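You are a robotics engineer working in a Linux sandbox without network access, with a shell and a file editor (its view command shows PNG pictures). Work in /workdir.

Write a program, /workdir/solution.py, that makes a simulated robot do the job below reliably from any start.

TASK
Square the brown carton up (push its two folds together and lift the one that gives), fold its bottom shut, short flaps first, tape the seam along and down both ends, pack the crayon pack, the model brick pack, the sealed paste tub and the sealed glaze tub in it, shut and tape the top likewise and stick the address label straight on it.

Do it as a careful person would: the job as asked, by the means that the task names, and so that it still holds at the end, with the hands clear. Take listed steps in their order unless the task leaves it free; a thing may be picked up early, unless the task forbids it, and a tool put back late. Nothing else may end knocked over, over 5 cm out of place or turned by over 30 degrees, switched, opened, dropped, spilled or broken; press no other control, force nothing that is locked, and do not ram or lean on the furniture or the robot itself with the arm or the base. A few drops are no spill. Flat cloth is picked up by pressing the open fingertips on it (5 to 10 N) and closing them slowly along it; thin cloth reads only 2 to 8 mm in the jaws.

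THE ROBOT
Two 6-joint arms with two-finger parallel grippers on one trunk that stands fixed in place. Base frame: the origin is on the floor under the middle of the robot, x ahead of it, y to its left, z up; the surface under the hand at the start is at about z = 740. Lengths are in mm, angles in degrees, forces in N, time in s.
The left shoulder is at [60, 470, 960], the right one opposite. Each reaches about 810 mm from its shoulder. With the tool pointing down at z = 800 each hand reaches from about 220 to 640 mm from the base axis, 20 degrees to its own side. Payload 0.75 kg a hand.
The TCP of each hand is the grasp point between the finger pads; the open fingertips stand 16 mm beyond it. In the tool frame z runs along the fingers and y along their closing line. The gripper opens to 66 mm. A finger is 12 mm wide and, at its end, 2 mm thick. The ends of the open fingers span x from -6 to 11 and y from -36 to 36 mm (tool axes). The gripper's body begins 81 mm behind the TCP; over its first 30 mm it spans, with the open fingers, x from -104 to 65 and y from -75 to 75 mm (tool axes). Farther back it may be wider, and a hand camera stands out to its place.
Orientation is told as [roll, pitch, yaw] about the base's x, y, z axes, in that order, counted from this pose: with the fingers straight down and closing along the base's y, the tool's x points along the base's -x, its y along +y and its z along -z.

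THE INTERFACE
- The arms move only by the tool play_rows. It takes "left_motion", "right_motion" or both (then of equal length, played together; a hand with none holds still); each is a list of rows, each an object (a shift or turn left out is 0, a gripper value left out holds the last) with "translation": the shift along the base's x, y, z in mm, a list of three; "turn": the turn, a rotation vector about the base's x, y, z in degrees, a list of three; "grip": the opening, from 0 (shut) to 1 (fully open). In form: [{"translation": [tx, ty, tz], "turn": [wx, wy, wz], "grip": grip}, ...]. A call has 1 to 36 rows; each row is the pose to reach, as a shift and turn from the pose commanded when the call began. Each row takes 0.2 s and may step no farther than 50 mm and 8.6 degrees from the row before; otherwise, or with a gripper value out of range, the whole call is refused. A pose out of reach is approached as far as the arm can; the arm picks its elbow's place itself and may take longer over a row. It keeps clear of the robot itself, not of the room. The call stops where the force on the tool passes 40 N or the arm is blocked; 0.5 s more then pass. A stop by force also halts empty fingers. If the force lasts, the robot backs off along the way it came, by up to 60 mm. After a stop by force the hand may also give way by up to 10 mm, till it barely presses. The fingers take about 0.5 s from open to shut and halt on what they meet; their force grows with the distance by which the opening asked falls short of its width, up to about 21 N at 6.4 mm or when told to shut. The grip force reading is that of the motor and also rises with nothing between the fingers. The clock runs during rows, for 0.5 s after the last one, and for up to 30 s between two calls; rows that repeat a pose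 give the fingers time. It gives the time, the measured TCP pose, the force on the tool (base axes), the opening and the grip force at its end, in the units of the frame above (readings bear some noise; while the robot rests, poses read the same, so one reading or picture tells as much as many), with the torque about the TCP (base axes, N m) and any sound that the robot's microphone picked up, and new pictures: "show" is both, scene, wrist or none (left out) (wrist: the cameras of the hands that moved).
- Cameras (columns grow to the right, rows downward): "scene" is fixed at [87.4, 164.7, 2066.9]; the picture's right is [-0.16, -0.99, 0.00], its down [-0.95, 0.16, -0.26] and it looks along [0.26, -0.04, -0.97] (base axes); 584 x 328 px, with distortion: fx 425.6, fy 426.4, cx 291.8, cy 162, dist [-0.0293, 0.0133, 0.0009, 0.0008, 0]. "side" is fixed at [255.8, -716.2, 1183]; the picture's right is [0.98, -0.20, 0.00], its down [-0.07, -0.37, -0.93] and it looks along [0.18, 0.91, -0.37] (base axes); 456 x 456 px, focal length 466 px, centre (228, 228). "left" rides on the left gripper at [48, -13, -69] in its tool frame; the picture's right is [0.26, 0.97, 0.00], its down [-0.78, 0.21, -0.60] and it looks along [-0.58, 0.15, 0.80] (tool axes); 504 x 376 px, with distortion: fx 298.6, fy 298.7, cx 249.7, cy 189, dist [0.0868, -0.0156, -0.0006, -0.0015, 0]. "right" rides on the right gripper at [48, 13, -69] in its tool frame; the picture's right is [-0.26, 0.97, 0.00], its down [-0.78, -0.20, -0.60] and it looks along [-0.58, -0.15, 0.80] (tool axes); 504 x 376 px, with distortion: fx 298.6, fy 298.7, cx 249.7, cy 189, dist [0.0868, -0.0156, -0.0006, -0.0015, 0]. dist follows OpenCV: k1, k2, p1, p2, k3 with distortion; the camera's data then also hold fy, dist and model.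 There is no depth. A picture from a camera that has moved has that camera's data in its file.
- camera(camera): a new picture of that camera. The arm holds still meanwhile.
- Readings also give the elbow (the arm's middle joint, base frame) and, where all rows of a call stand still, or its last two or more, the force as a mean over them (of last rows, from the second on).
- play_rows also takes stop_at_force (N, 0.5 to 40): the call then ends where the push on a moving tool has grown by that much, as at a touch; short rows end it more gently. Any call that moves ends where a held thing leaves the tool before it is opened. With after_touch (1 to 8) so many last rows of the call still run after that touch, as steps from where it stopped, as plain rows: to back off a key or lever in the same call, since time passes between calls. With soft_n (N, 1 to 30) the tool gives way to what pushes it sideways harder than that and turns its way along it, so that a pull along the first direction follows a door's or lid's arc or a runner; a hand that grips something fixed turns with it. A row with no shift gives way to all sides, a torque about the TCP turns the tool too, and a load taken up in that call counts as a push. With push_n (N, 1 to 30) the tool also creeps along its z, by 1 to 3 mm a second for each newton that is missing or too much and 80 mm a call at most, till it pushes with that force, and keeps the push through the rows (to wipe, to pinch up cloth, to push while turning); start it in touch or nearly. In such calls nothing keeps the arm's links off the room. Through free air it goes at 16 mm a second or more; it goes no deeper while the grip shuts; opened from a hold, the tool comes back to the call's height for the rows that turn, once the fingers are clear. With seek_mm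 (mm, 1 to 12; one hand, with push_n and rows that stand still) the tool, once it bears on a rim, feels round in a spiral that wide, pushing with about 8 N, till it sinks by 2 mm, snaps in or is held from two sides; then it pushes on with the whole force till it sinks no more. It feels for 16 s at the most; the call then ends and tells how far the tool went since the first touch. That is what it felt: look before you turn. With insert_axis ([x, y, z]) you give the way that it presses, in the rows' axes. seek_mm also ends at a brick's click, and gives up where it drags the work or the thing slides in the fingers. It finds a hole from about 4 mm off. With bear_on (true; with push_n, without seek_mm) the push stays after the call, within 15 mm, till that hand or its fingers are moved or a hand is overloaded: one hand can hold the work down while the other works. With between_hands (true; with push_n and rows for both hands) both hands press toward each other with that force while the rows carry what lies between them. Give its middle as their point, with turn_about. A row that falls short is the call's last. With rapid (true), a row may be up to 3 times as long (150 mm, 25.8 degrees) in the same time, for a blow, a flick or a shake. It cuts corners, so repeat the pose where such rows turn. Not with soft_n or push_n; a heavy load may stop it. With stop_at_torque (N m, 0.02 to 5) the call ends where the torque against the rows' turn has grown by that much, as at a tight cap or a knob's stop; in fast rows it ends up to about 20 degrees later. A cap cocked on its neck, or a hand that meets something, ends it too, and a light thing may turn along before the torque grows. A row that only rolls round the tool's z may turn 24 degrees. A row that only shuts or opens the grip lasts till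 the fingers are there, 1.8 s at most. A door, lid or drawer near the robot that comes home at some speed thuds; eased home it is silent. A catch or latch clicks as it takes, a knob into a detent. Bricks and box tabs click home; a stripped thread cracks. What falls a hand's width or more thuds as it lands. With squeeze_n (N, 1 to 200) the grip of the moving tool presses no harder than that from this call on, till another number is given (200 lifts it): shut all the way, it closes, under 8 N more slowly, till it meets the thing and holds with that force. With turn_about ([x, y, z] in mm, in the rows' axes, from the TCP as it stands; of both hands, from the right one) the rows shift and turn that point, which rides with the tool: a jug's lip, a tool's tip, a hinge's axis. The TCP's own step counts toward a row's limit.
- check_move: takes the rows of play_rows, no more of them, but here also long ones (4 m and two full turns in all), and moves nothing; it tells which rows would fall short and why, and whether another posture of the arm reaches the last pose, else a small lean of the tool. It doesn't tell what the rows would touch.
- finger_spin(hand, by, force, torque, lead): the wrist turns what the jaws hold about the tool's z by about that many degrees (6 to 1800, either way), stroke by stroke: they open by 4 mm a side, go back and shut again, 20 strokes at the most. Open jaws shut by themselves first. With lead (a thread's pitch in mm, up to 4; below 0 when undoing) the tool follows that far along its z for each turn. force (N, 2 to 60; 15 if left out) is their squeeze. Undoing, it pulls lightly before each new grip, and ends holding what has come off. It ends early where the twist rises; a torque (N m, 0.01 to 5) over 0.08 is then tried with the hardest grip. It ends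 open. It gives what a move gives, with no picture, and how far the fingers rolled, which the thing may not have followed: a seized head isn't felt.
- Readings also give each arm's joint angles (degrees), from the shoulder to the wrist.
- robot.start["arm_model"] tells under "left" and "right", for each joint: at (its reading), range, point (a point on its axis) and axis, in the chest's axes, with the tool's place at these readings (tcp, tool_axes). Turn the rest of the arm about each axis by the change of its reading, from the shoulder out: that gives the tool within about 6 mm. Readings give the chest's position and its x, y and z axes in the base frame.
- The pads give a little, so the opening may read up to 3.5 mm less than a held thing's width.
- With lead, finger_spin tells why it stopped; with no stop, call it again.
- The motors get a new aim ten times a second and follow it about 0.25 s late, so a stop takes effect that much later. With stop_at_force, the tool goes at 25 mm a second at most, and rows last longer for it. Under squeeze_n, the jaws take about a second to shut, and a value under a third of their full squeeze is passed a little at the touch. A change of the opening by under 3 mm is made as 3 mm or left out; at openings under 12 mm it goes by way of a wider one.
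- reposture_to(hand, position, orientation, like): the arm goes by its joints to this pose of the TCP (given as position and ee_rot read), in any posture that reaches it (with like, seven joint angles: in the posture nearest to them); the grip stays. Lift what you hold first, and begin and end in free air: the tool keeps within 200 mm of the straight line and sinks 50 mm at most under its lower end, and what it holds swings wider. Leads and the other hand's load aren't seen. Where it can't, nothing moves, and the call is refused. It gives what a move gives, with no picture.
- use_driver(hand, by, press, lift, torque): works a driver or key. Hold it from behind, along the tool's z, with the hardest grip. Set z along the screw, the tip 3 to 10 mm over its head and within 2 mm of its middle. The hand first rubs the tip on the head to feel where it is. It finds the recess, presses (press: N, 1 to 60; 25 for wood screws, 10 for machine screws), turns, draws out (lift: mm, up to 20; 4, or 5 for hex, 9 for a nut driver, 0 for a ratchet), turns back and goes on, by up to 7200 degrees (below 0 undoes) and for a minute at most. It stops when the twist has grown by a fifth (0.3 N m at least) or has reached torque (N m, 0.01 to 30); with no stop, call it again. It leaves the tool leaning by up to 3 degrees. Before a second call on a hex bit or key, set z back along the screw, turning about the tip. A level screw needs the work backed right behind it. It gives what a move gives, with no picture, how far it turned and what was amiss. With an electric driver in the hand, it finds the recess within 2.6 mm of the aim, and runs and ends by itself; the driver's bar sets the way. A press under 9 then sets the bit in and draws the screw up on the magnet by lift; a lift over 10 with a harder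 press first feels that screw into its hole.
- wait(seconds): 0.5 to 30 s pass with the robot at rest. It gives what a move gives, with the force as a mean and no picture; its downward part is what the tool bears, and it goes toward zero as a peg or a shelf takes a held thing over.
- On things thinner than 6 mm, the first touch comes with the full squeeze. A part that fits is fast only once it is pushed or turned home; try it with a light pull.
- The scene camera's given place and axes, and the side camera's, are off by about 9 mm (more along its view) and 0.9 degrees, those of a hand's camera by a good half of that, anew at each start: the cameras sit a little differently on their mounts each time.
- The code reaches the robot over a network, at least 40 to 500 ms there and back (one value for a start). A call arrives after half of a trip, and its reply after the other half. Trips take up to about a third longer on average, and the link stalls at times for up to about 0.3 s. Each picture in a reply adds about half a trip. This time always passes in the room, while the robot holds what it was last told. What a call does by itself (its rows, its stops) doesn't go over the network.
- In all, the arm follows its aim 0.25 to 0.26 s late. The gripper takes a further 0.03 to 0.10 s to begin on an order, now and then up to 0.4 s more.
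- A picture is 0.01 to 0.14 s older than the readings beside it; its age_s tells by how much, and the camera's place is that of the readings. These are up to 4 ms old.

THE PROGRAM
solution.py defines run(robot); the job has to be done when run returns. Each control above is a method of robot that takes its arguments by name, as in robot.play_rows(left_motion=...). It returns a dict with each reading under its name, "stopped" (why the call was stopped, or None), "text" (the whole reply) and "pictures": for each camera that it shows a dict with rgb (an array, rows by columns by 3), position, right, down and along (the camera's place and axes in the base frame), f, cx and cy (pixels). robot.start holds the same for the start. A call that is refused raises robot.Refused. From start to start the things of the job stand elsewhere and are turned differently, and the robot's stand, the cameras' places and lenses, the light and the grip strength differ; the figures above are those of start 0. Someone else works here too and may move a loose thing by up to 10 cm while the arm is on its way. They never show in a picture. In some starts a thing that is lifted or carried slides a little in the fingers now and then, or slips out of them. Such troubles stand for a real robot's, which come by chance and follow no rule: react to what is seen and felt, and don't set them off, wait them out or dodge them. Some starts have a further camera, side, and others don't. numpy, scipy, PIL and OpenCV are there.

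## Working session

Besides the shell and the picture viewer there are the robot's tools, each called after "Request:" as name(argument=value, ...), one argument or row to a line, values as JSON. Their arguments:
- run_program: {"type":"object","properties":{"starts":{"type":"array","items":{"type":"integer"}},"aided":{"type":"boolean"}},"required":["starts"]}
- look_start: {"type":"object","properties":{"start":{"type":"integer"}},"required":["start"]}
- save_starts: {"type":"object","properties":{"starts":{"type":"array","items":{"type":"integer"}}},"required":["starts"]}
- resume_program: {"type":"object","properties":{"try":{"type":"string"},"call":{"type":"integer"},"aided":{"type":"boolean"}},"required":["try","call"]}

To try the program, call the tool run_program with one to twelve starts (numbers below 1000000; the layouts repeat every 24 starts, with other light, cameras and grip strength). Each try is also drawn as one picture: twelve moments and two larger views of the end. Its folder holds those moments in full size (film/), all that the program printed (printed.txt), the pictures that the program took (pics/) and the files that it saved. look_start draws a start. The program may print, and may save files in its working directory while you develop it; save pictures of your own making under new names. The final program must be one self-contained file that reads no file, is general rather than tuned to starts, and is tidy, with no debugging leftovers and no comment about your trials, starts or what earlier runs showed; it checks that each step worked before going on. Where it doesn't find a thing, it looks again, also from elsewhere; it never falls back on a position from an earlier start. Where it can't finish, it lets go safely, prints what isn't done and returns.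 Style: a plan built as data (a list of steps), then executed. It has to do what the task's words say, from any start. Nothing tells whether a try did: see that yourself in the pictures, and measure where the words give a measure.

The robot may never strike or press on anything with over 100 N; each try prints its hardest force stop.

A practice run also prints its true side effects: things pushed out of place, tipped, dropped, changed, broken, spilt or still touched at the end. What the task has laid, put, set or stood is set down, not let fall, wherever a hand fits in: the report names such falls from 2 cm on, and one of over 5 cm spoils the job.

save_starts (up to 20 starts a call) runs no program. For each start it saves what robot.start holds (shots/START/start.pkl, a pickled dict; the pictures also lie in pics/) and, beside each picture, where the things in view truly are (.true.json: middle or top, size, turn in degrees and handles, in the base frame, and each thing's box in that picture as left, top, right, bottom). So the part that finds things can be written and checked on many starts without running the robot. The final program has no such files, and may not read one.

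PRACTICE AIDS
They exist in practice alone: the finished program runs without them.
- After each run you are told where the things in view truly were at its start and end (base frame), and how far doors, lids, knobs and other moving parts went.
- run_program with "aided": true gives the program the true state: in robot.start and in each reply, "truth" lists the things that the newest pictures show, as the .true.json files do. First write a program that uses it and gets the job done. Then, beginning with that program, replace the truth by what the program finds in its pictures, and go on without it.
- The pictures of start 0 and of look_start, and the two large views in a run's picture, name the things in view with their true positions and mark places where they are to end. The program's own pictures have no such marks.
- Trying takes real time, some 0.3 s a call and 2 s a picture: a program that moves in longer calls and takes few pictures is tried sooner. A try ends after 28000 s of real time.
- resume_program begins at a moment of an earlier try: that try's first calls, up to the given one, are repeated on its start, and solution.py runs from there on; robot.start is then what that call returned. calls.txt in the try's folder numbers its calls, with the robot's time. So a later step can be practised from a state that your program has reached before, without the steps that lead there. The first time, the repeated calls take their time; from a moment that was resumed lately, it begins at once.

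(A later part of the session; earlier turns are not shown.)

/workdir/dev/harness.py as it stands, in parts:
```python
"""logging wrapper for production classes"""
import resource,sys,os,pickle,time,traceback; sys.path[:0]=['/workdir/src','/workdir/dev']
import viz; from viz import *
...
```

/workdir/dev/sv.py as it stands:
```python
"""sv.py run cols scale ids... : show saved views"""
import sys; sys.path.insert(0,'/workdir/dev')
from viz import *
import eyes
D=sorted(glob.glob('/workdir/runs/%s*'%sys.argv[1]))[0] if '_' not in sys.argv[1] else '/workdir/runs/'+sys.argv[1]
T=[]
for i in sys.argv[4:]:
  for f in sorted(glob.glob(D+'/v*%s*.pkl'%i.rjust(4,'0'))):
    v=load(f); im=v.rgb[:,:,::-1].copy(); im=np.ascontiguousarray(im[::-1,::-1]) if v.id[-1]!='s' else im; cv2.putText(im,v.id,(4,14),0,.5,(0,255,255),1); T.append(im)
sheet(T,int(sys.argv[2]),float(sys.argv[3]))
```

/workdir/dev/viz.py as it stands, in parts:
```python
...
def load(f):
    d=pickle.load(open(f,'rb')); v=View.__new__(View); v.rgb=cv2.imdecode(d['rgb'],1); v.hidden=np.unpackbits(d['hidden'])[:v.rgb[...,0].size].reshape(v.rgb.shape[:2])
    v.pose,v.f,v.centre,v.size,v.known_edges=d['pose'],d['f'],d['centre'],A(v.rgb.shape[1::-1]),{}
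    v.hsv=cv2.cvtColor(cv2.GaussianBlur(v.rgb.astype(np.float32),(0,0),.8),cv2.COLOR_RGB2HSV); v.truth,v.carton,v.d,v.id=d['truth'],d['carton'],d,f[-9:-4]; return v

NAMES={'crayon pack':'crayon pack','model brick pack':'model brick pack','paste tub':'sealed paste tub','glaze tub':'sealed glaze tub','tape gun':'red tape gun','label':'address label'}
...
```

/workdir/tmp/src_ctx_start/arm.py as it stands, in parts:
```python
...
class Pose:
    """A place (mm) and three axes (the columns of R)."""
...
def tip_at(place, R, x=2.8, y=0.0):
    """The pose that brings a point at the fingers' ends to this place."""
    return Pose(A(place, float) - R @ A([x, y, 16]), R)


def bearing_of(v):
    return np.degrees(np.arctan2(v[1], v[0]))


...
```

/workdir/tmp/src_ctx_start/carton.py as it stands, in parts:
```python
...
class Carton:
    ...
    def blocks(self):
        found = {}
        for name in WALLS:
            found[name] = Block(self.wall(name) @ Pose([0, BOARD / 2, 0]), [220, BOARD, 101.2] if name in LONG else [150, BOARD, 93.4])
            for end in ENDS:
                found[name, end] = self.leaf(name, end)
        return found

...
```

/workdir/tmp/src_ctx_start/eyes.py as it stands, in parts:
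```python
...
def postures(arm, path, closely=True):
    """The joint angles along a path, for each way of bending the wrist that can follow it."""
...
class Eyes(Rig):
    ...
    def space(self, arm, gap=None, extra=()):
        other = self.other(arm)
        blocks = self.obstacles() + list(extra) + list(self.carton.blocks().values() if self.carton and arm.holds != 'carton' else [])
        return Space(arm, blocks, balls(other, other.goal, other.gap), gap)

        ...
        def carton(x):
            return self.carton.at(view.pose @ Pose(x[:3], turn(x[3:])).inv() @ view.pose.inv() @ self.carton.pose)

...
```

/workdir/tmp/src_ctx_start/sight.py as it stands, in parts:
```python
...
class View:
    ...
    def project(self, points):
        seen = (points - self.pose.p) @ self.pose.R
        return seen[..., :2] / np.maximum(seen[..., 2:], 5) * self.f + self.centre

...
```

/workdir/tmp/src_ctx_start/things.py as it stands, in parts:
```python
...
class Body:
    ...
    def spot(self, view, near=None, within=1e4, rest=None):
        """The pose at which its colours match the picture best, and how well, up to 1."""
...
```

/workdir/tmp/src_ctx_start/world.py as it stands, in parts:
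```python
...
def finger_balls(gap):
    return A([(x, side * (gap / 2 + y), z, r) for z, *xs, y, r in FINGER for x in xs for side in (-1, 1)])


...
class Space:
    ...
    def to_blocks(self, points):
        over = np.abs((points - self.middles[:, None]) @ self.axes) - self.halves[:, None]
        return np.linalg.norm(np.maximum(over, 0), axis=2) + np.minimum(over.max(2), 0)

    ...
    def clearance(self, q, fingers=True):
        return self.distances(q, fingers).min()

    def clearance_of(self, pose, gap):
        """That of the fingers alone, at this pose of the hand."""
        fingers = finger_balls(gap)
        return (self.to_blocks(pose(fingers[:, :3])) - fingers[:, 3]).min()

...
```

```bash
cd /workdir; grep -A22 "^18 pack" runs/118_start277/log.txt | cut -c1-200 | head -30; ls runs/118_start277/v06[5-9]* runs/118_start277/v070*; echo; grep -A24 "^18 pack" runs/118_start281/log.txt | cut -c1-230 | head -34; cat src/things.py
```

```text
18 pack crayon pack @629 216MB 89s
    find crayon pack 635 [297. 272. 758.] err [-1.2 -1.4  0.   0.2]
    packing 1.37 [0. 0. 0.] [29.8  0.  26. ] [ 55.    5.  -45.7] 180.0
    confirm crayon pack 638 [297. 271. 758.] err [-0.3 -2.   0.   0.7]
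    hold 644 44.3 [ 3. -1.  1.] 0
    hold 650 44.3 [ 1.  0. -0.] 3
    carton 0663l [352.   4. 792.] 93 open 87 [  2.   2. -67. -68.] share 0.70/722  err [-0.6 -0.1  0.2 -0.   0.  -0. ] -0 [  1.   1. -67. -67.]
    in carton 670 [ 54.   5. -36.] [ 54.   5. -35.] 0
19 pack model brick pack @670 216MB 92s
FAILED @702 Failed('the model brick pack is not to be found') pack:512 find:77 find:53
None recover @703 216MB 96s
    carton 0710l [352.   4. 792.] 93 open 88 [  1.   1. -67. -68.] share 0.69/715  err [-0.4 -0.1  0.2  0.  -0.  -0. ] 0 [  1.   1. -67. -67.]
19 pack model brick pack @714 216MB 98s
FAILED @746 Failed('the model brick pack is not to be found') pack:512 find:77 find:53
None recover @747 216MB 102s
    carton 0754l [352.   4. 792.] 93 open 88 [  1.   1. -67. -68.] share 0.70/729  err [-0.5 -0.1  0.3 -0.   0.  -0. ] 0 [  1.   1. -67. -67.]
19 pack model brick pack @758 216MB 104s
FAILED @790 Failed('the model brick pack is not to be found') pack:512 find:77 find:53
None recover @791 216MB 108s
    carton 0798l [352.   4. 792.] 93 open 87 [  1.   1. -67. -68.] share 0.69/717  err [-0.3  0.1  0.3 -0.   0.  -0. ] -0 [  1.   1. -67. -67.]
19 pack model brick pack @802 218MB 109s
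FAILED @834 Failed('the model brick pack is not to be found') pack:512 find:77 find:53
None recover @835 218MB 113s
runs/118_start277/v0650l.pkl
runs/118_start277/v0651l.pkl
runs/118_start277/v0663l.pkl
runs/118_start277/v0666r.pkl
runs/118_start277/v0667s.pkl
runs/118_start277/v0670l.pkl
runs/118_start277/v0673l.pkl
runs/118_start277/v0678s.pkl
runs/118_start277/v0681r.pkl
runs/118_start277/v0684r.pkl
runs/118_start277/v0687l.pkl
runs/118_start277/v0690l.pkl
runs/118_start277/v0693l.pkl
runs/118_start277/v0696l.pkl
runs/118_start277/v0699r.pkl
runs/118_start277/v0702l.pkl
runs/118_start277/v0703s.pkl

18 pack crayon pack @569 218MB 86s
    find crayon pack 575 [440. 274. 758.] err [ 1.9 -0.1  0.   0.2]
    packing 1.40 [0. 0. 0.] [29.8  0.  26. ] [ 55.    5.  -45.7] 180.0
    confirm crayon pack 579 [440. 271. 758.] err [ 2.4 -3.3  0.   1.1]
    OFF 583 left [ 4.  5. 13.] [ 24.  31. 104.   1.  46. 111.]
    hold 586 0.00 [  1. -17. -69.] 0
FAILED @586 Failed('the crayon pack is not in the hand') pack:529 check_hold:87 check_hold:552
None recover @587 218MB 88s
    carton 0595l [356.  -3. 792.] 96 open 88 [  1.   2. -68. -67.] share 0.65/656  err [-0.6  1.  -0.2 -0.1  0.   0. ] 0 [  1.   1. -66. -65.]
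18 pack crayon pack @599 218MB 89s
    in carton 605 None [ 253. -124.  -34.] 0
    find crayon pack 611 [454. 262. 758.] err [ 1.2 -0.3  0.  -0.5]
    packing -1.27 [0. 0. 0.] [16.3  0.  26. ] [ 55.    5.  -45.7] 180.0
    confirm crayon pack 615 [455. 259. 758.] err [ 2.  -3.8  0.   0. ]
    STOP 616 stopped in row 5 (left hand): the force on the tool passed its limit at 41 N (the readings are from after the stop); the commanded pose is now the mea
FAILED @618 Stopped('stopped in row 5 (left hand): the force on the tool passed its limit at 41 N (the readings are from after the stop); the commanded pose is now the measured one') pack:521 move:339 play:38 play:306
None recover @619 218MB 91s
    carton 0626l [356.  -3. 792.] 96 open 88 [  1.   2. -67. -66.] share 0.67/667  err [-0.3  0.9 -0.1 -0.  -0.1 -0. ] 0 [  1.   1. -66. -65.]
18 pack crayon pack @630 218MB 93s
    in carton 636 None [ 253. -124.  -34.] 0
    find crayon pack 642 [454. 262. 758.] err [ 1.3 -0.4  0.  -0.6]
    packing -1.27 [0. 0. 0.] [16.3  0.  26. ] [ 55.    5.  -45.7] 180.0
    confirm crayon pack 645 [455. 259. 758.] err [ 1.8 -3.7  0.   0.2]
    STOP 646 stopped in row 4 (left hand): the force on the tool passed its limit at 42 N (the readings are from after the stop); the commanded pose is now the mea
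FAILED @648 Stopped('stopped in row 4 (left hand): the force on the tool passed its limit at 42 N (the readings are from after the stop); the commanded pose is now the measured one') pack:521 move:339 play:38 play:306
None recover @649 218MB 95s
    carton 0656l [357.  -2. 792.] 96 open 88 [  1.   2. -68. -66.] share 0.66/662  err [-0.1  1.1 -0.2 -0.  -0.1 -0. ] 0 [  1.   1. -66. -65.]
18 pack crayon pack @660 218MB 96s
    in carton 666 None [ 253. -124.  -34.] 0
    find crayon pack 672 [455. 262. 758.] err [ 1.6 -0.6  0.  -0.6]
    packing -1.27 [0. 0. 0.] [16.3  0.  26. ] [ 55.    5.  -45.7] 180.0
    confirm crayon pack 677 [455. 263. 758.] err [2.4 1.  0.  0.2]
    STOP 678 stopped in row 5 (left hand): the force on the tool passed its limit at 40 N (the readings are from after the stop); the commanded pose is now the mea
FAILED @680 Stopped('stopped in row 5 (left hand): the force on the tool passed its limit at 40 N (the readings are from after the stop); the commanded pose is now the measured one') pack:521 move:339 play:38 play:306
from sight import *

# ---------------------------------------------------------------- the rigid things, as convex parts of one tint each

CELL = 3.0
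GRID = np.stack(np.meshgrid(np.arange(120, 860, CELL), np.arange(-680, 620, CELL), [0], indexing='ij'), -1)[:, :, 0]


def cuboid(size, middle=(0, 0, 0)):
    return CORNERS * size + middle


def drum(radius, low, high, middle=(0, 0)):
    return np.vstack([ring(radius, z, middle) for z in (low, high)])


class Body:
    def __init__(self, level, period, bulk, *parts, prints=()):
        """level: its origin's usual height; period: the turn after which it looks the same; bulk: blocks that fill it."""
        self.level, self.period, self.bulk, self.parts, self.prints = level, period, bulk, parts, prints
        self.size, self.middle = bulk[0].size, np.mean([points.mean(0) for _, points in parts], 0)

    def blocks(self, pose):
        return [Block(pose @ block.pose, block.size) for block in self.bulk]

    def spot(self, view, near=None, within=1e4, rest=None):
        """The pose at which its colours match the picture best, and how well, up to 1."""
        rest = rest or Pose([0, 0, self.level])
        patches = [(tint, rest(points)) for tint, points in self.parts + self.prints]
        half = int(max(np.linalg.norm(points[:, :2], axis=1).max() for _, points in patches) / CELL) + 6
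        seen = {}
        for tint, points in patches:
            grid = GRID + [0, 0, points[:, 2].max()]
            seen[tint] = np.float32(np.where(view.shows(grid), view.sample(view.tinted(tint), view.project(grid)), .3))
        allowed = True if near is None else np.linalg.norm(GRID[..., :2] - near[:2], axis=2) < within
        found = []
        for yaw in np.arange(0, self.period, 8):
            plan = np.zeros((2 * half + 1,) * 2, np.uint8)
            for tint, points in patches:
                corners = np.int32(np.rint((points @ rz(yaw).T)[:, 1::-1] / CELL * 16 + half * 16))
                cv2.fillConvexPoly(plan, cv2.convexHull(corners), list(seen).index(tint) + 1, shift=4)
            score = 1
            for k, level in enumerate(seen.values()):
                own = np.float32(plan == k + 1)
                beside = cv2.dilate(own, np.ones((11, 11))) - cv2.dilate(own, np.ones((3, 3)))
                match = cv2.filter2D(level, -1, own / own.sum() - beside / beside.sum(), borderType=cv2.BORDER_CONSTANT)
                score *= np.maximum(match, 0) ** (1 / len(seen))
            score = score * allowed
            found.append((score.max(), score.argmax(), yaw))
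        score, cell, yaw = max(found)
        return Pose(GRID.reshape(-1, 3)[cell], rz(yaw)) @ rest, score

    def fit(self, views, pose, spread, move=nudged, screens=()):
        """The pose at which its outlines lie on the pictures' edges, and the fit."""
        x = np.zeros(len(spread))
        for search in (True, False):
            now = move(pose, x)
            pieces = [(view.edges(tint), now.inv()(outline(view, now(points)))) for view in views for tint, points in self.parts]
            lines = np.vstack([piece for _, piece in pieces])
            owner = np.repeat(range(len(pieces)), [len(piece) for _, piece in pieces])
            sights = [(edges, owner == k) for k, (edges, _) in enumerate(pieces)]
            fit = Fit(sights, lambda x: (move(pose, x)(lines), list(screens)), spread, search, x)
            x = fit.x
        return move(pose, x), fit


def pack(tint, size, label):
    top = size[2] / 2 * Z
    return Body(TRAY + top[2], 180, [Block(Pose(), size)], (tint, cuboid(size)), (tint, cuboid([*size[:2], 0], top)),
                prints=(('white', cuboid([*label, 0], top)),))


def tub(tint, width, height):
    return Body(TRAY + height / 2, 1, [Block(Pose(), [width, width, height])], (tint, drum(width / 2, height / 2 - 9, height / 2)))


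TRAY, ROLL = TABLE + 8, (-105.5, 60.5)
GUN_BULK = [Block(Pose([-229, 33.5, -6]), [130, 22, 46]), Block(Pose([-30, 12, 0]), [84, 52, 58]), Block(Pose([-130, 30, -26]), [110, 70, 6])]
GUN_BULK += [Block(Pose([*ROLL, 0], rz(a)), [104, 42, 58]) for a in (0, 45, 90, 135)]
ITEMS = {'crayon pack': pack('red', [100, 46, 20], [76, 28]), 'model brick pack': pack('yellow', [72, 46, 34], [54, 28]),
         'paste tub': tub('blue', 52, 40), 'glaze tub': tub('green', 42, 38)}
THINGS = {**ITEMS,
          'tape gun': Body(TABLE + 29, 360, GUN_BULK, ('orange', drum(53.5, -24, 24, ROLL)), ('red', ring(37, 24, ROLL)),
                           ('red', cuboid([130, 21, 34], [-229, 33.5, 0]))),
          'label': Body(TABLE + 75, 360, [Block(Pose([26, 0, -37.5]), [118, 120, 75]), Block(Pose(), [114, 76, 2])],
                        ('black', cuboid([110, 120, 70], [30, 0, -36])), ('white', cuboid([114, 76, 0])))}
STUCK_LABEL = Body(0, 180, [Block(Pose(), [114, 76, 0])], ('white', cuboid([114, 76, 0])))
GUN_HEAD = Body(0, 360, GUN_BULK, ('orange', drum(53.5, -24, 24, ROLL)), ('orange', drum(12.3, -24, 24)))


def hanging_label(droop):
    """The border of the label's printed face, in the axes of the hand that pinches its end."""
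    slopes = np.radians(droop * np.linspace(0, 1, 6) ** .6)
    middle = np.cumsum([(2.8, 0, -1)] + [(0, -19 * np.sin(a), 19 * np.cos(a)) for a in slopes], 0)
    return border(np.vstack([middle - 38 * X, middle[::-1] + 38 * X]))
```

```bash
cd /workdir; python3 dev/sv.py 118_start277 3 0.9 673l 678s 687l 690l 693l 696l; cp m.png m2.png; python3 dev/sv.py 118_start281 3 0.9 572l 575l 579l 586l 615l 619s; ls runs/118_start281/v057* runs/118_start281/v06[01]*
```

```text
runs/118_start281/v0572l.pkl
runs/118_start281/v0575l.pkl
runs/118_start281/v0579l.pkl
runs/118_start281/v0602l.pkl
runs/118_start281/v0605l.pkl
runs/118_start281/v0608l.pkl
runs/118_start281/v0611l.pkl
runs/118_start281/v0615l.pkl
runs/118_start281/v0619s.pkl
```

View /workdir/m2.png

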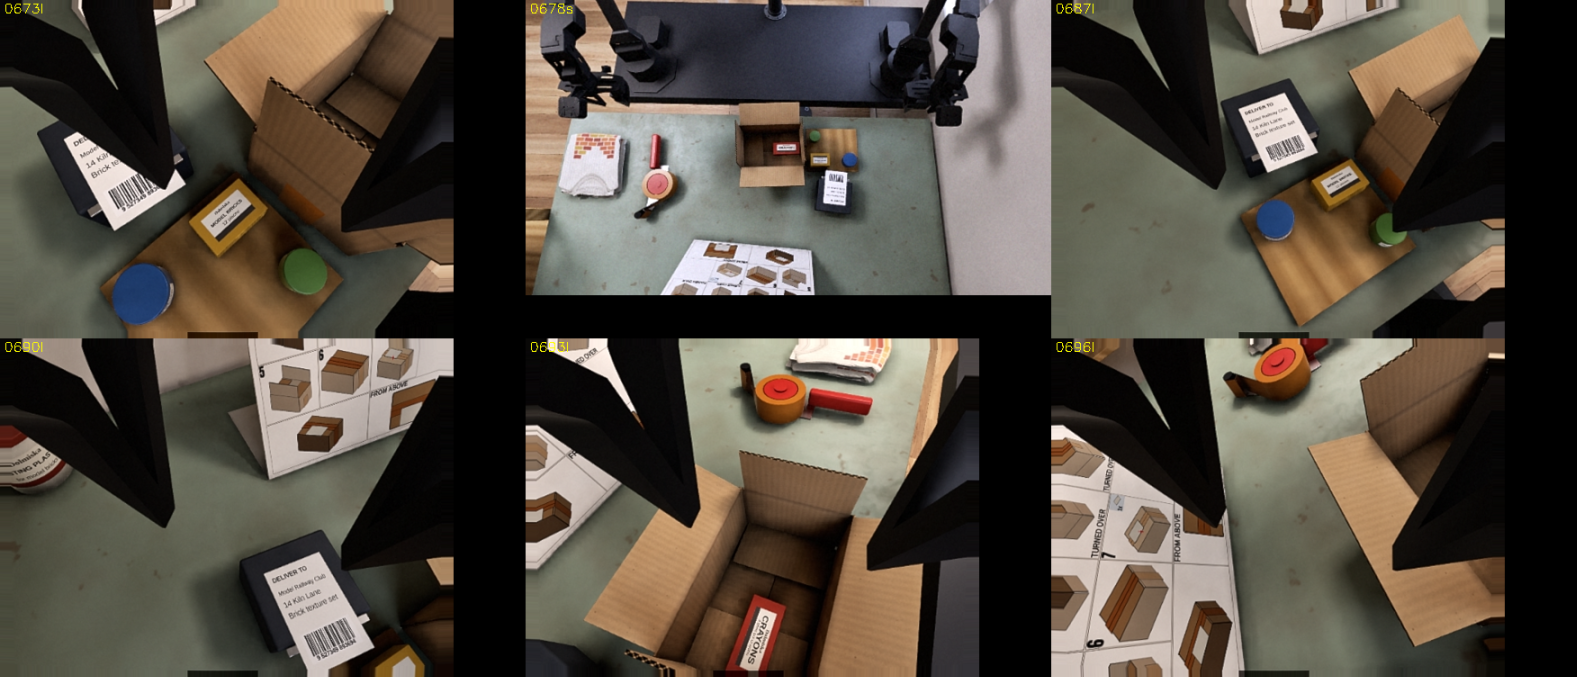

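View /workdir/m.png

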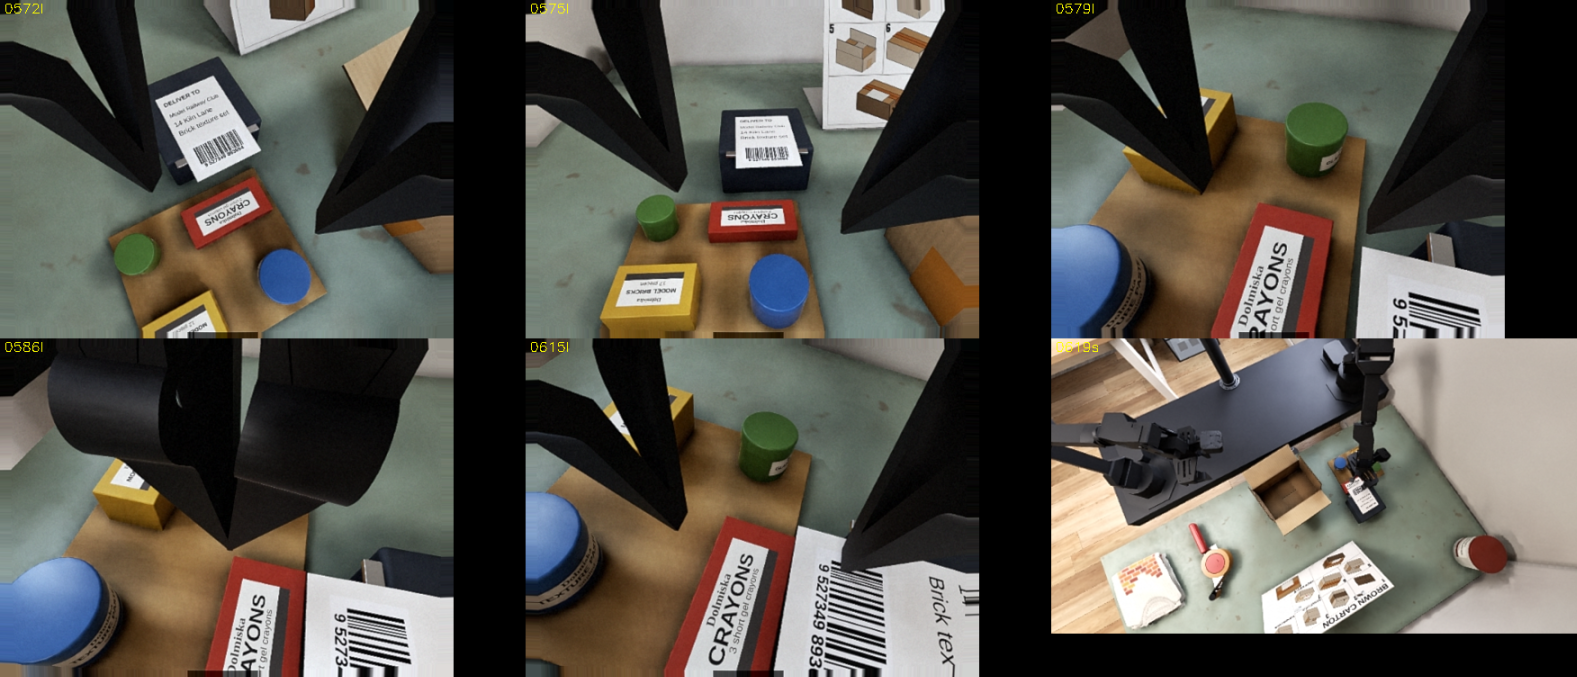

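```bash
cd /workdir; sed -n 1,125p src/sight.py
```

```text
from carton import *

# ---------------------------------------------------------------- pictures, and shapes fitted to their edges

# Ranges of hue, saturation and brightness, and the mix of red, green and blue that falls where the tint ends.
TINTS = {'card': ((15, 42), (.27, 1), (30, 255), (1.1, -.5, -.6)),
         'orange': ((18, 39), (.7, 1), (60, 255), (1, 0, -1)),
         'red': ((-15, 14), (.55, 1), (45, 255), (1, -1.3, .3)),
         'yellow': ((38, 56), (.6, 1), (70, 255), (0, 1, -1)),
         'blue': ((200, 232), (.55, 1), (45, 255), (-1, 0, 1)),
         'green': ((80, 130), (.42, 1), (35, 255), (-.8, 1.2, -.4)),
         'white': ((-30, 330), (0, .2), (150, 255), (0, .3, .4)),
         'black': ((-30, 330), (0, 1), (0, 62), (-.3, -.4, -.3))}
SLOPES = 16


class View:
    """A picture freed of its lens's distortion; pose holds the camera's right, down and along."""

    def __init__(self, picture, pose):
        self.pose = pose
        self.f, self.centre = A([picture['f'], picture.get('fy', picture['f'])]), A([picture['cx'], picture['cy']])
        K = A([[self.f[0], 0, self.centre[0]], [0, self.f[1], self.centre[1]], [0, 0, 1]])
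        self.size = A(picture['rgb'].shape[1::-1])
        maps = cv2.initUndistortRectifyMap(K, A(picture.get('dist', np.zeros(5)), float), None, K, tuple(self.size), cv2.CV_32FC1)
        self.rgb = cv2.remap(np.ascontiguousarray(picture['rgb']), *maps, cv2.INTER_CUBIC, borderMode=cv2.BORDER_REPLICATE)
        self.hsv = cv2.cvtColor(cv2.GaussianBlur(self.rgb.astype(np.float32), (0, 0), .8), cv2.COLOR_RGB2HSV)
        self.hidden = np.any([(m < 9) | (m > n - 4) for m, n in zip(maps, self.size)], 0).astype(np.uint8)

    def project(self, points):
        seen = (points - self.pose.p) @ self.pose.R
        return seen[..., :2] / np.maximum(seen[..., 2:], 5) * self.f + self.centre

    def depth(self, points):
        return (points - self.pose.p) @ self.pose.R[:, 2]

    def on_level(self, pixels, z):
        rays = np.insert((pixels - self.centre) / self.f, 2, 1, axis=-1) @ self.pose.R.T
        return self.pose.p + rays * ((z - self.pose.p[2]) / np.minimum(rays[..., 2:], -1e-3))

    def sample(self, image, pixels):
        at = np.clip(np.rint(pixels), 0, self.size - 1).astype(int)
        return image[at[..., 1], at[..., 0]]

    def shows(self, points):
        pixels = self.project(points)
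        inside = ((pixels > 3) & (pixels < self.size - 4)).all(-1)
        return inside & (self.depth(points) > 20) & (self.sample(self.hidden, pixels) == 0)

    def hide_hull(self, points):
        hull = cv2.convexHull(np.clip(self.project(points), -4000, 4000).astype(np.int32))
        cv2.fillConvexPoly(self.hidden, hull, 1)
        cv2.polylines(self.hidden, [hull], True, 1, 7)

    def hide_balls(self, middles, radii):
        for (u, v), depth, radius in zip(self.project(middles), self.depth(middles), radii):
            if depth > radius + 20:
                cv2.circle(self.hidden, (int(u), int(v)), int(radius * self.f[0] / depth + 3), 1, -1)

    def tinted(self, tint):
        shades = (self.hsv[..., 0] + 30) % 360 - 30, self.hsv[..., 1], self.hsv[..., 2]
        return np.all([(low <= s) & (s <= high + 1e-3) for s, (low, high) in zip(shades, TINTS[tint])], 0)

    @lru_cache(8)
    def edges(self, tint):
        return Edges(self, tint)


class Edges:
    """The points where a tint ends, with a table of the nearest one for each pixel and direction."""

    def __init__(self, view, tint):
        self.view = view
        signal = cv2.GaussianBlur(view.rgb.astype(np.float32) @ A(TINTS[tint][3], np.float32), (0, 0), 1)
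        gx, gy = (cv2.Scharr(signal, -1, *d) / -32 for d in ((1, 0), (0, 1)))
        power, slope = np.hypot(gx, gy), np.arctan2(gy, gx)
        u, v = np.meshgrid(*(np.arange(n, dtype=np.float32) for n in view.size))
        back, ahead = (cv2.remap(power, u + k * np.cos(slope), v + k * np.sin(slope), cv2.INTER_LINEAR) for k in (-1, 1))
        floor = np.maximum(max(1.4, 3.2 * np.median(power)), .25 * cv2.dilate(power, np.ones((7, 7))))
        near_tint = cv2.dilate(view.tinted(tint).astype(np.uint8), np.ones((7, 7))) > 0
        keep = (power > back) & (power >= ahead) & (power > floor) & near_tint & (view.hidden == 0)
        _, chains, sizes, _ = cv2.connectedComponentsWithStats(keep.astype(np.uint8))
        keep &= sizes[chains, 4] >= 7
        keep[0, 0] = True
        shift = np.clip(.5 * (back - ahead)[keep] / np.minimum((back + ahead - 2 * power)[keep], -1e-6), -.7, .7)
        self.points = np.column_stack([u[keep] + shift * np.cos(slope[keep]), v[keep] + shift * np.sin(slope[keep])])
        self.points[0] = -1000
        self.nearest = np.zeros((SLOPES, *keep.shape), np.uint16)
        for k in range(SLOPES):
            chosen = np.abs(wrap(np.degrees(slope[keep]) - k * 360 / SLOPES)) < 25
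            chosen[0] = True
            free = np.ones(keep.shape, np.uint8)
            free[keep] = ~chosen
            labels = cv2.distanceTransformWithLabels(free, cv2.DIST_L2, 5, labelType=cv2.DIST_LABEL_PIXEL)[1]
            self.nearest[k] = np.flatnonzero(chosen)[labels - 1]

    def misses(self, pixels, normals):
        """For points of a line: how far the nearest like edge lies across it, and how far in all."""
        k = np.rint(np.arctan2(normals[..., 1], normals[..., 0]) / 2 / np.pi * SLOPES).astype(int) % SLOPES
        at = np.clip(np.rint(pixels), 0, self.view.size - 1).astype(int)
        off = self.points[self.nearest[k, at[..., 1], at[..., 0]]] - pixels
        across = (off * normals).sum(-1)
        along = np.abs(off[..., 0] * normals[..., 1] - off[..., 1] * normals[..., 0])
        return across, np.hypot(across, np.maximum(along - 1.5, 0))


def unscreened(eye, points, blocks):
    """Which points no block hides from the eye."""
    if not blocks:
        return np.ones(len(points), bool)
    middles, turns = A([b.pose.p for b in blocks]), A([b.pose.R for b in blocks])
    halves = A([b.size / 2 - .25 for b in blocks])[:, None]
    start, way = (eye - middles[:, None]) @ turns, (points - eye) @ turns + 1e-9
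    first, second = (-halves - start) / way, (halves - start) / way
    enter, leave = np.minimum(first, second).max(2), np.maximum(first, second).min(2)
    return ~((enter < leave) & (enter < 1) & (leave > 0)).any(0)


def dots_on(view, lines, blocks, spacing=4, chosen=True):
    """Dots along those parts of the lines that show: line numbers, shares of the line, and the way outward in the picture."""
    ends = view.project(lines)
    run = ends[:, 1] - ends[:, 0]
    length = np.linalg.norm(run, axis=1)
    normal = np.cross(lines[:, 1] - lines[:, 0], lines[:, 2] - lines[:, 0])
    facing = (normal * (view.pose.p - lines[:, 0])).sum(1) > 0
```

```bash
cd /workdir; cat > tmp/a5.py <<'E'
import sys; sys.path.insert(0,'/workdir/dev')
from harness import *
b=pickle.load(open(glob.glob('runs/118_start281/s18_*.pkl')[0],'rb'))
for n,p in b.places.items(): print(n,p.p.round(),round(bearing_of(p.R[:,0])), (b.G(b.tr[NAMES[n]]['centre']).round() if NAMES[n] in b.tr else ''))
print(b.tr['label feeder'])
pose=b.places['crayon pack']; b.things.pop('crayon pack'); foot=pose+-10*Z
names=list(b.room)+[n for n,bl in b.things.items() for _ in bl]+['carton']*30
sp=b.space(b.L,56)
for along in (-27,0,27):
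  for lean in (0,9,-9,17,-17):
    grip=tip_at([along,0,20],DOWN)@Pose([0,0,10]); m=Pose(10*Z); h=foot@m@Pose(R=rx(lean))@m.inv()@grip
    out=[]
    for gap in (66,56):
        f=finger_balls(gap); D=(sp.to_blocks(h(f[:,:3]))-f[:,3]).min(1); D[0]=99; D[names.index('tray')]=99; out+=[round(D.min()),names[D.argmin()]]
    print(along,lean,h.p.round(),out,round(sp.clearance_of(h,66)))
D='runs/118_start277/'
for i in ('0673l','0678s','0687l'):
    v=load(D+'v%s.pkl'%i); B=THINGS['model brick pack']; P,s=B.spot(v); print(i,P.p.round(),s)
    t=b0=Pose([389,183,782],rz(-89)); 
    for name,pts in (('label',[[0,-10,0],[10,-10,0],[-20,8,0],[0,10,0]]),('face',[[31,0,0],[-31,0,0],[0,19,0],[0,-19,0]])):
        px=v.project(t(pts)); print('   ',name,[v.rgb[int(y),int(x)].tolist() for x,y in px])
E
python3 tmp/a5.py
```

```text
crayon pack [436. 274. 758.] 89 [438. 274. 758.]
model brick pack [350. 365. 765.] 90 [348. 365. 765.]
paste tub [347. 252. 768.] 0 [348. 255. 768.]
glaze tub [437. 380. 767.] 0 [438. 382. 767.]
tape gun [ 568. -435.  769.] 1 [ 434. -388.  769.]
label [526. 254. 815.] 1 [526. 255. 815.]
{'name': 'label feeder', 'centre': [555.0, 245.0, 777.0], 'size': [120.0, 118.0, 75.0], 'yaw': -90.0, 'tilt': 0, 'foot_top_z': [740.0, 815.0]}
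-27 0 [435. 250. 774.] [-6, 'label', -6, 'label'] -6
-27 9 [438. 250. 774.] [-14, 'label', -14, 'label'] -14
-27 -9 [433. 250. 774.] [-10, 'label', -9, 'label'] -10
-27 17 [440. 250. 773.] [-20, 'label', -16, 'label'] -20
-27 -17 [431. 250. 773.] [-6, 'label', -1, 'label'] -6
0 0 [436. 277. 774.] [-6, 'label', -6, 'label'] -6
0 9 [438. 277. 774.] [-14, 'label', -14, 'label'] -14
0 -9 [433. 277. 774.] [-10, 'label', -9, 'label'] -10
0 17 [441. 277. 773.] [-21, 'label', -16, 'label'] -21
0 -17 [431. 277. 773.] [-6, 'label', -2, 'label'] -6
27 0 [436. 304. 774.] [-6, 'label', -5, 'label'] -6
27 9 [439. 304. 774.] [-13, 'label', -11, 'label'] -13
27 -9 [434. 304. 774.] [-7, 'label', -7, 'label'] -7
27 17 [441. 304. 773.] [-22, 'label', -17, 'label'] -22
27 -17 [432. 304. 773.] [-5, 'label', -2, 'label'] -5
0673l [294.  67. 765.] 0.12889808
    label [[38, 32, 29], [39, 34, 30], [200, 189, 180], [109, 99, 93]]
    face [[125, 86, 22], [153, 109, 31], [146, 101, 28], [152, 106, 29]]
0678s [ 831. -494.  765.] 0.17188178
    label [[83, 74, 72], [94, 84, 83], [200, 199, 209], [171, 162, 162]]
    face [[132, 103, 60], [143, 111, 61], [131, 105, 63], [147, 116, 61]]
0687l [387. 181. 765.] 0.16635543
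    label [[31, 23, 22], [33, 26, 22], [197, 187, 180], [112, 102, 96]]
    face [[131, 91, 26], [150, 106, 29], [141, 97, 26], [153, 106, 28]]
```

```bash
cd /workdir; cat > tmp/a5.py <<'E'
import sys; sys.path.insert(0,'/workdir/dev')
from harness import *
b=pickle.load(open(glob.glob('runs/118_start281/s18_*.pkl')[0],'rb'))
pose=b.places['crayon pack']; b.things.pop('crayon pack'); foot=pose+-10*Z
names=list(b.room)+[n for n,bl in b.things.items() for _ in bl]+list(map(str,b.carton.blocks()))
sp=b.space(b.L,56)
for along in (27,35):
 for pitch in (0,9,18,24,32):
  line=[]
  for lean in (0,-9,-15):
    grip=tip_at([along,0,20],ry(pitch)@DOWN)@Pose([0,0,10]); m=Pose(10*Z); h=foot@m@Pose(R=rx(lean))@m.inv()@grip
    f=np.vstack([finger_balls(56),BODY]); D=(sp.to_blocks(h(f[:,:3]))-f[:,3]).min(1); D[0]=99; D[names.index('tray')]=99; line.append('%3d %-8s'%(round(D.min()),names[D.argmin()][:8]))
  put=[]
  for up in (0,5,10):
    hs=[b.carton.pose@Pose([55,5,FLOOR+up],rz(t))@grip for t in (0,180)]
    put.append(round(max([min(*map(room,t),*(sp.clearance(q,False) for q in t)) for h in hs for t in postures(b.L,[h+z*Z for z in (135,60,0)],False)],default=-99)))
  print(along,pitch,line,put,grip([2.8,0,16]).round(1))
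E
python3 tmp/a5.py; grep -h "packing" runs/1[01]*/log.txt | awk '{print $2,$3,$4,$5,$6,$7,$8}' | tr -d '[]' | awk '{printf "%s/%s ", $1, $3} NR%4==0{print ""}' | tail -22
```

```text
27 0 [' -5 label   ', ' -7 label   ', ' -4 label   '] [3, 7, 12] [27.  0. 10.]
27 9 ['  1 label   ', ' -1 label   ', '  1 label   '] [-1, 4, 5] [25.4  0.  10.1]
27 18 ['  2 label   ', '  5 label   ', '  5 model br'] [-23, -23, -23] [23.9  0.  10.5]
27 24 ['  1 label   ', '  9 model br', '  4 model br'] [-12, -12, -12] [22.9  0.  10.9]
27 32 ['  4 label   ', '  8 model br', '  3 model br'] [-19, -19, -19] [21.7  0.  11.5]
35 0 ['  0 label   ', '  1 label   ', '  2 label   '] [3, 7, 12] [35.  0. 10.]
35 9 ['  2 label   ', '  7 label   ', '  6 model br'] [-2, -2, -3] [33.4  0.  10.1]
35 18 ['  3 label   ', ' 11 model br', '  5 model br'] [-15, -15, -15] [31.9  0.  10.5]
35 24 ['  5 label   ', ' 10 model br', '  4 model br'] [-20, -20, -20] [30.9  0.  10.9]
35 32 ['  8 label   ', '  8 model br', '  3 model br'] [-11, -11, -11] [29.7  0.  11.5]
8.19/0. 6.64/-24. 11.7/-9. 7.98/-24. 
-6.04/0. -6.24/0. 8.19/0. 6.78/-24. 
11.7/-9. 8.67/-24. 8.19/0. 6.76/-24. 
11.7/9. 10.1/-24. 8.19/0. 6.79/-24. 
11.7/-9. 9.18/-24. 8.20/0. 6.73/-24. 
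11.1/9. 11.3/-24. 8.19/0. 6.63/-24. 
11.7/-9. 8.79/-24. 8.19/0. 6.27/-24. 
11.7/-9. 9.39/-24. 8.19/0. 6.82/-24. 
11.7/-9. 7.40/9. 4.81/9. 4.81/9. 
6.83/-24. 11.7/-9. 11.7/-9. 7.54/-24. 
8.19/0. 7.08/0. 6.67/-24. 6.61/-24. 
11.7/-9. 7.95/9. 1.37/0. 1.34/0. 
5.65/-24. 11.5/-18. 7.43/-24. 1.40/0. 
-1.27/0. -1.27/0. -1.27/0. -1.27/0. 
1.31/0. 5.43/-24. 11.5/-18. 8.09/-24. 
```

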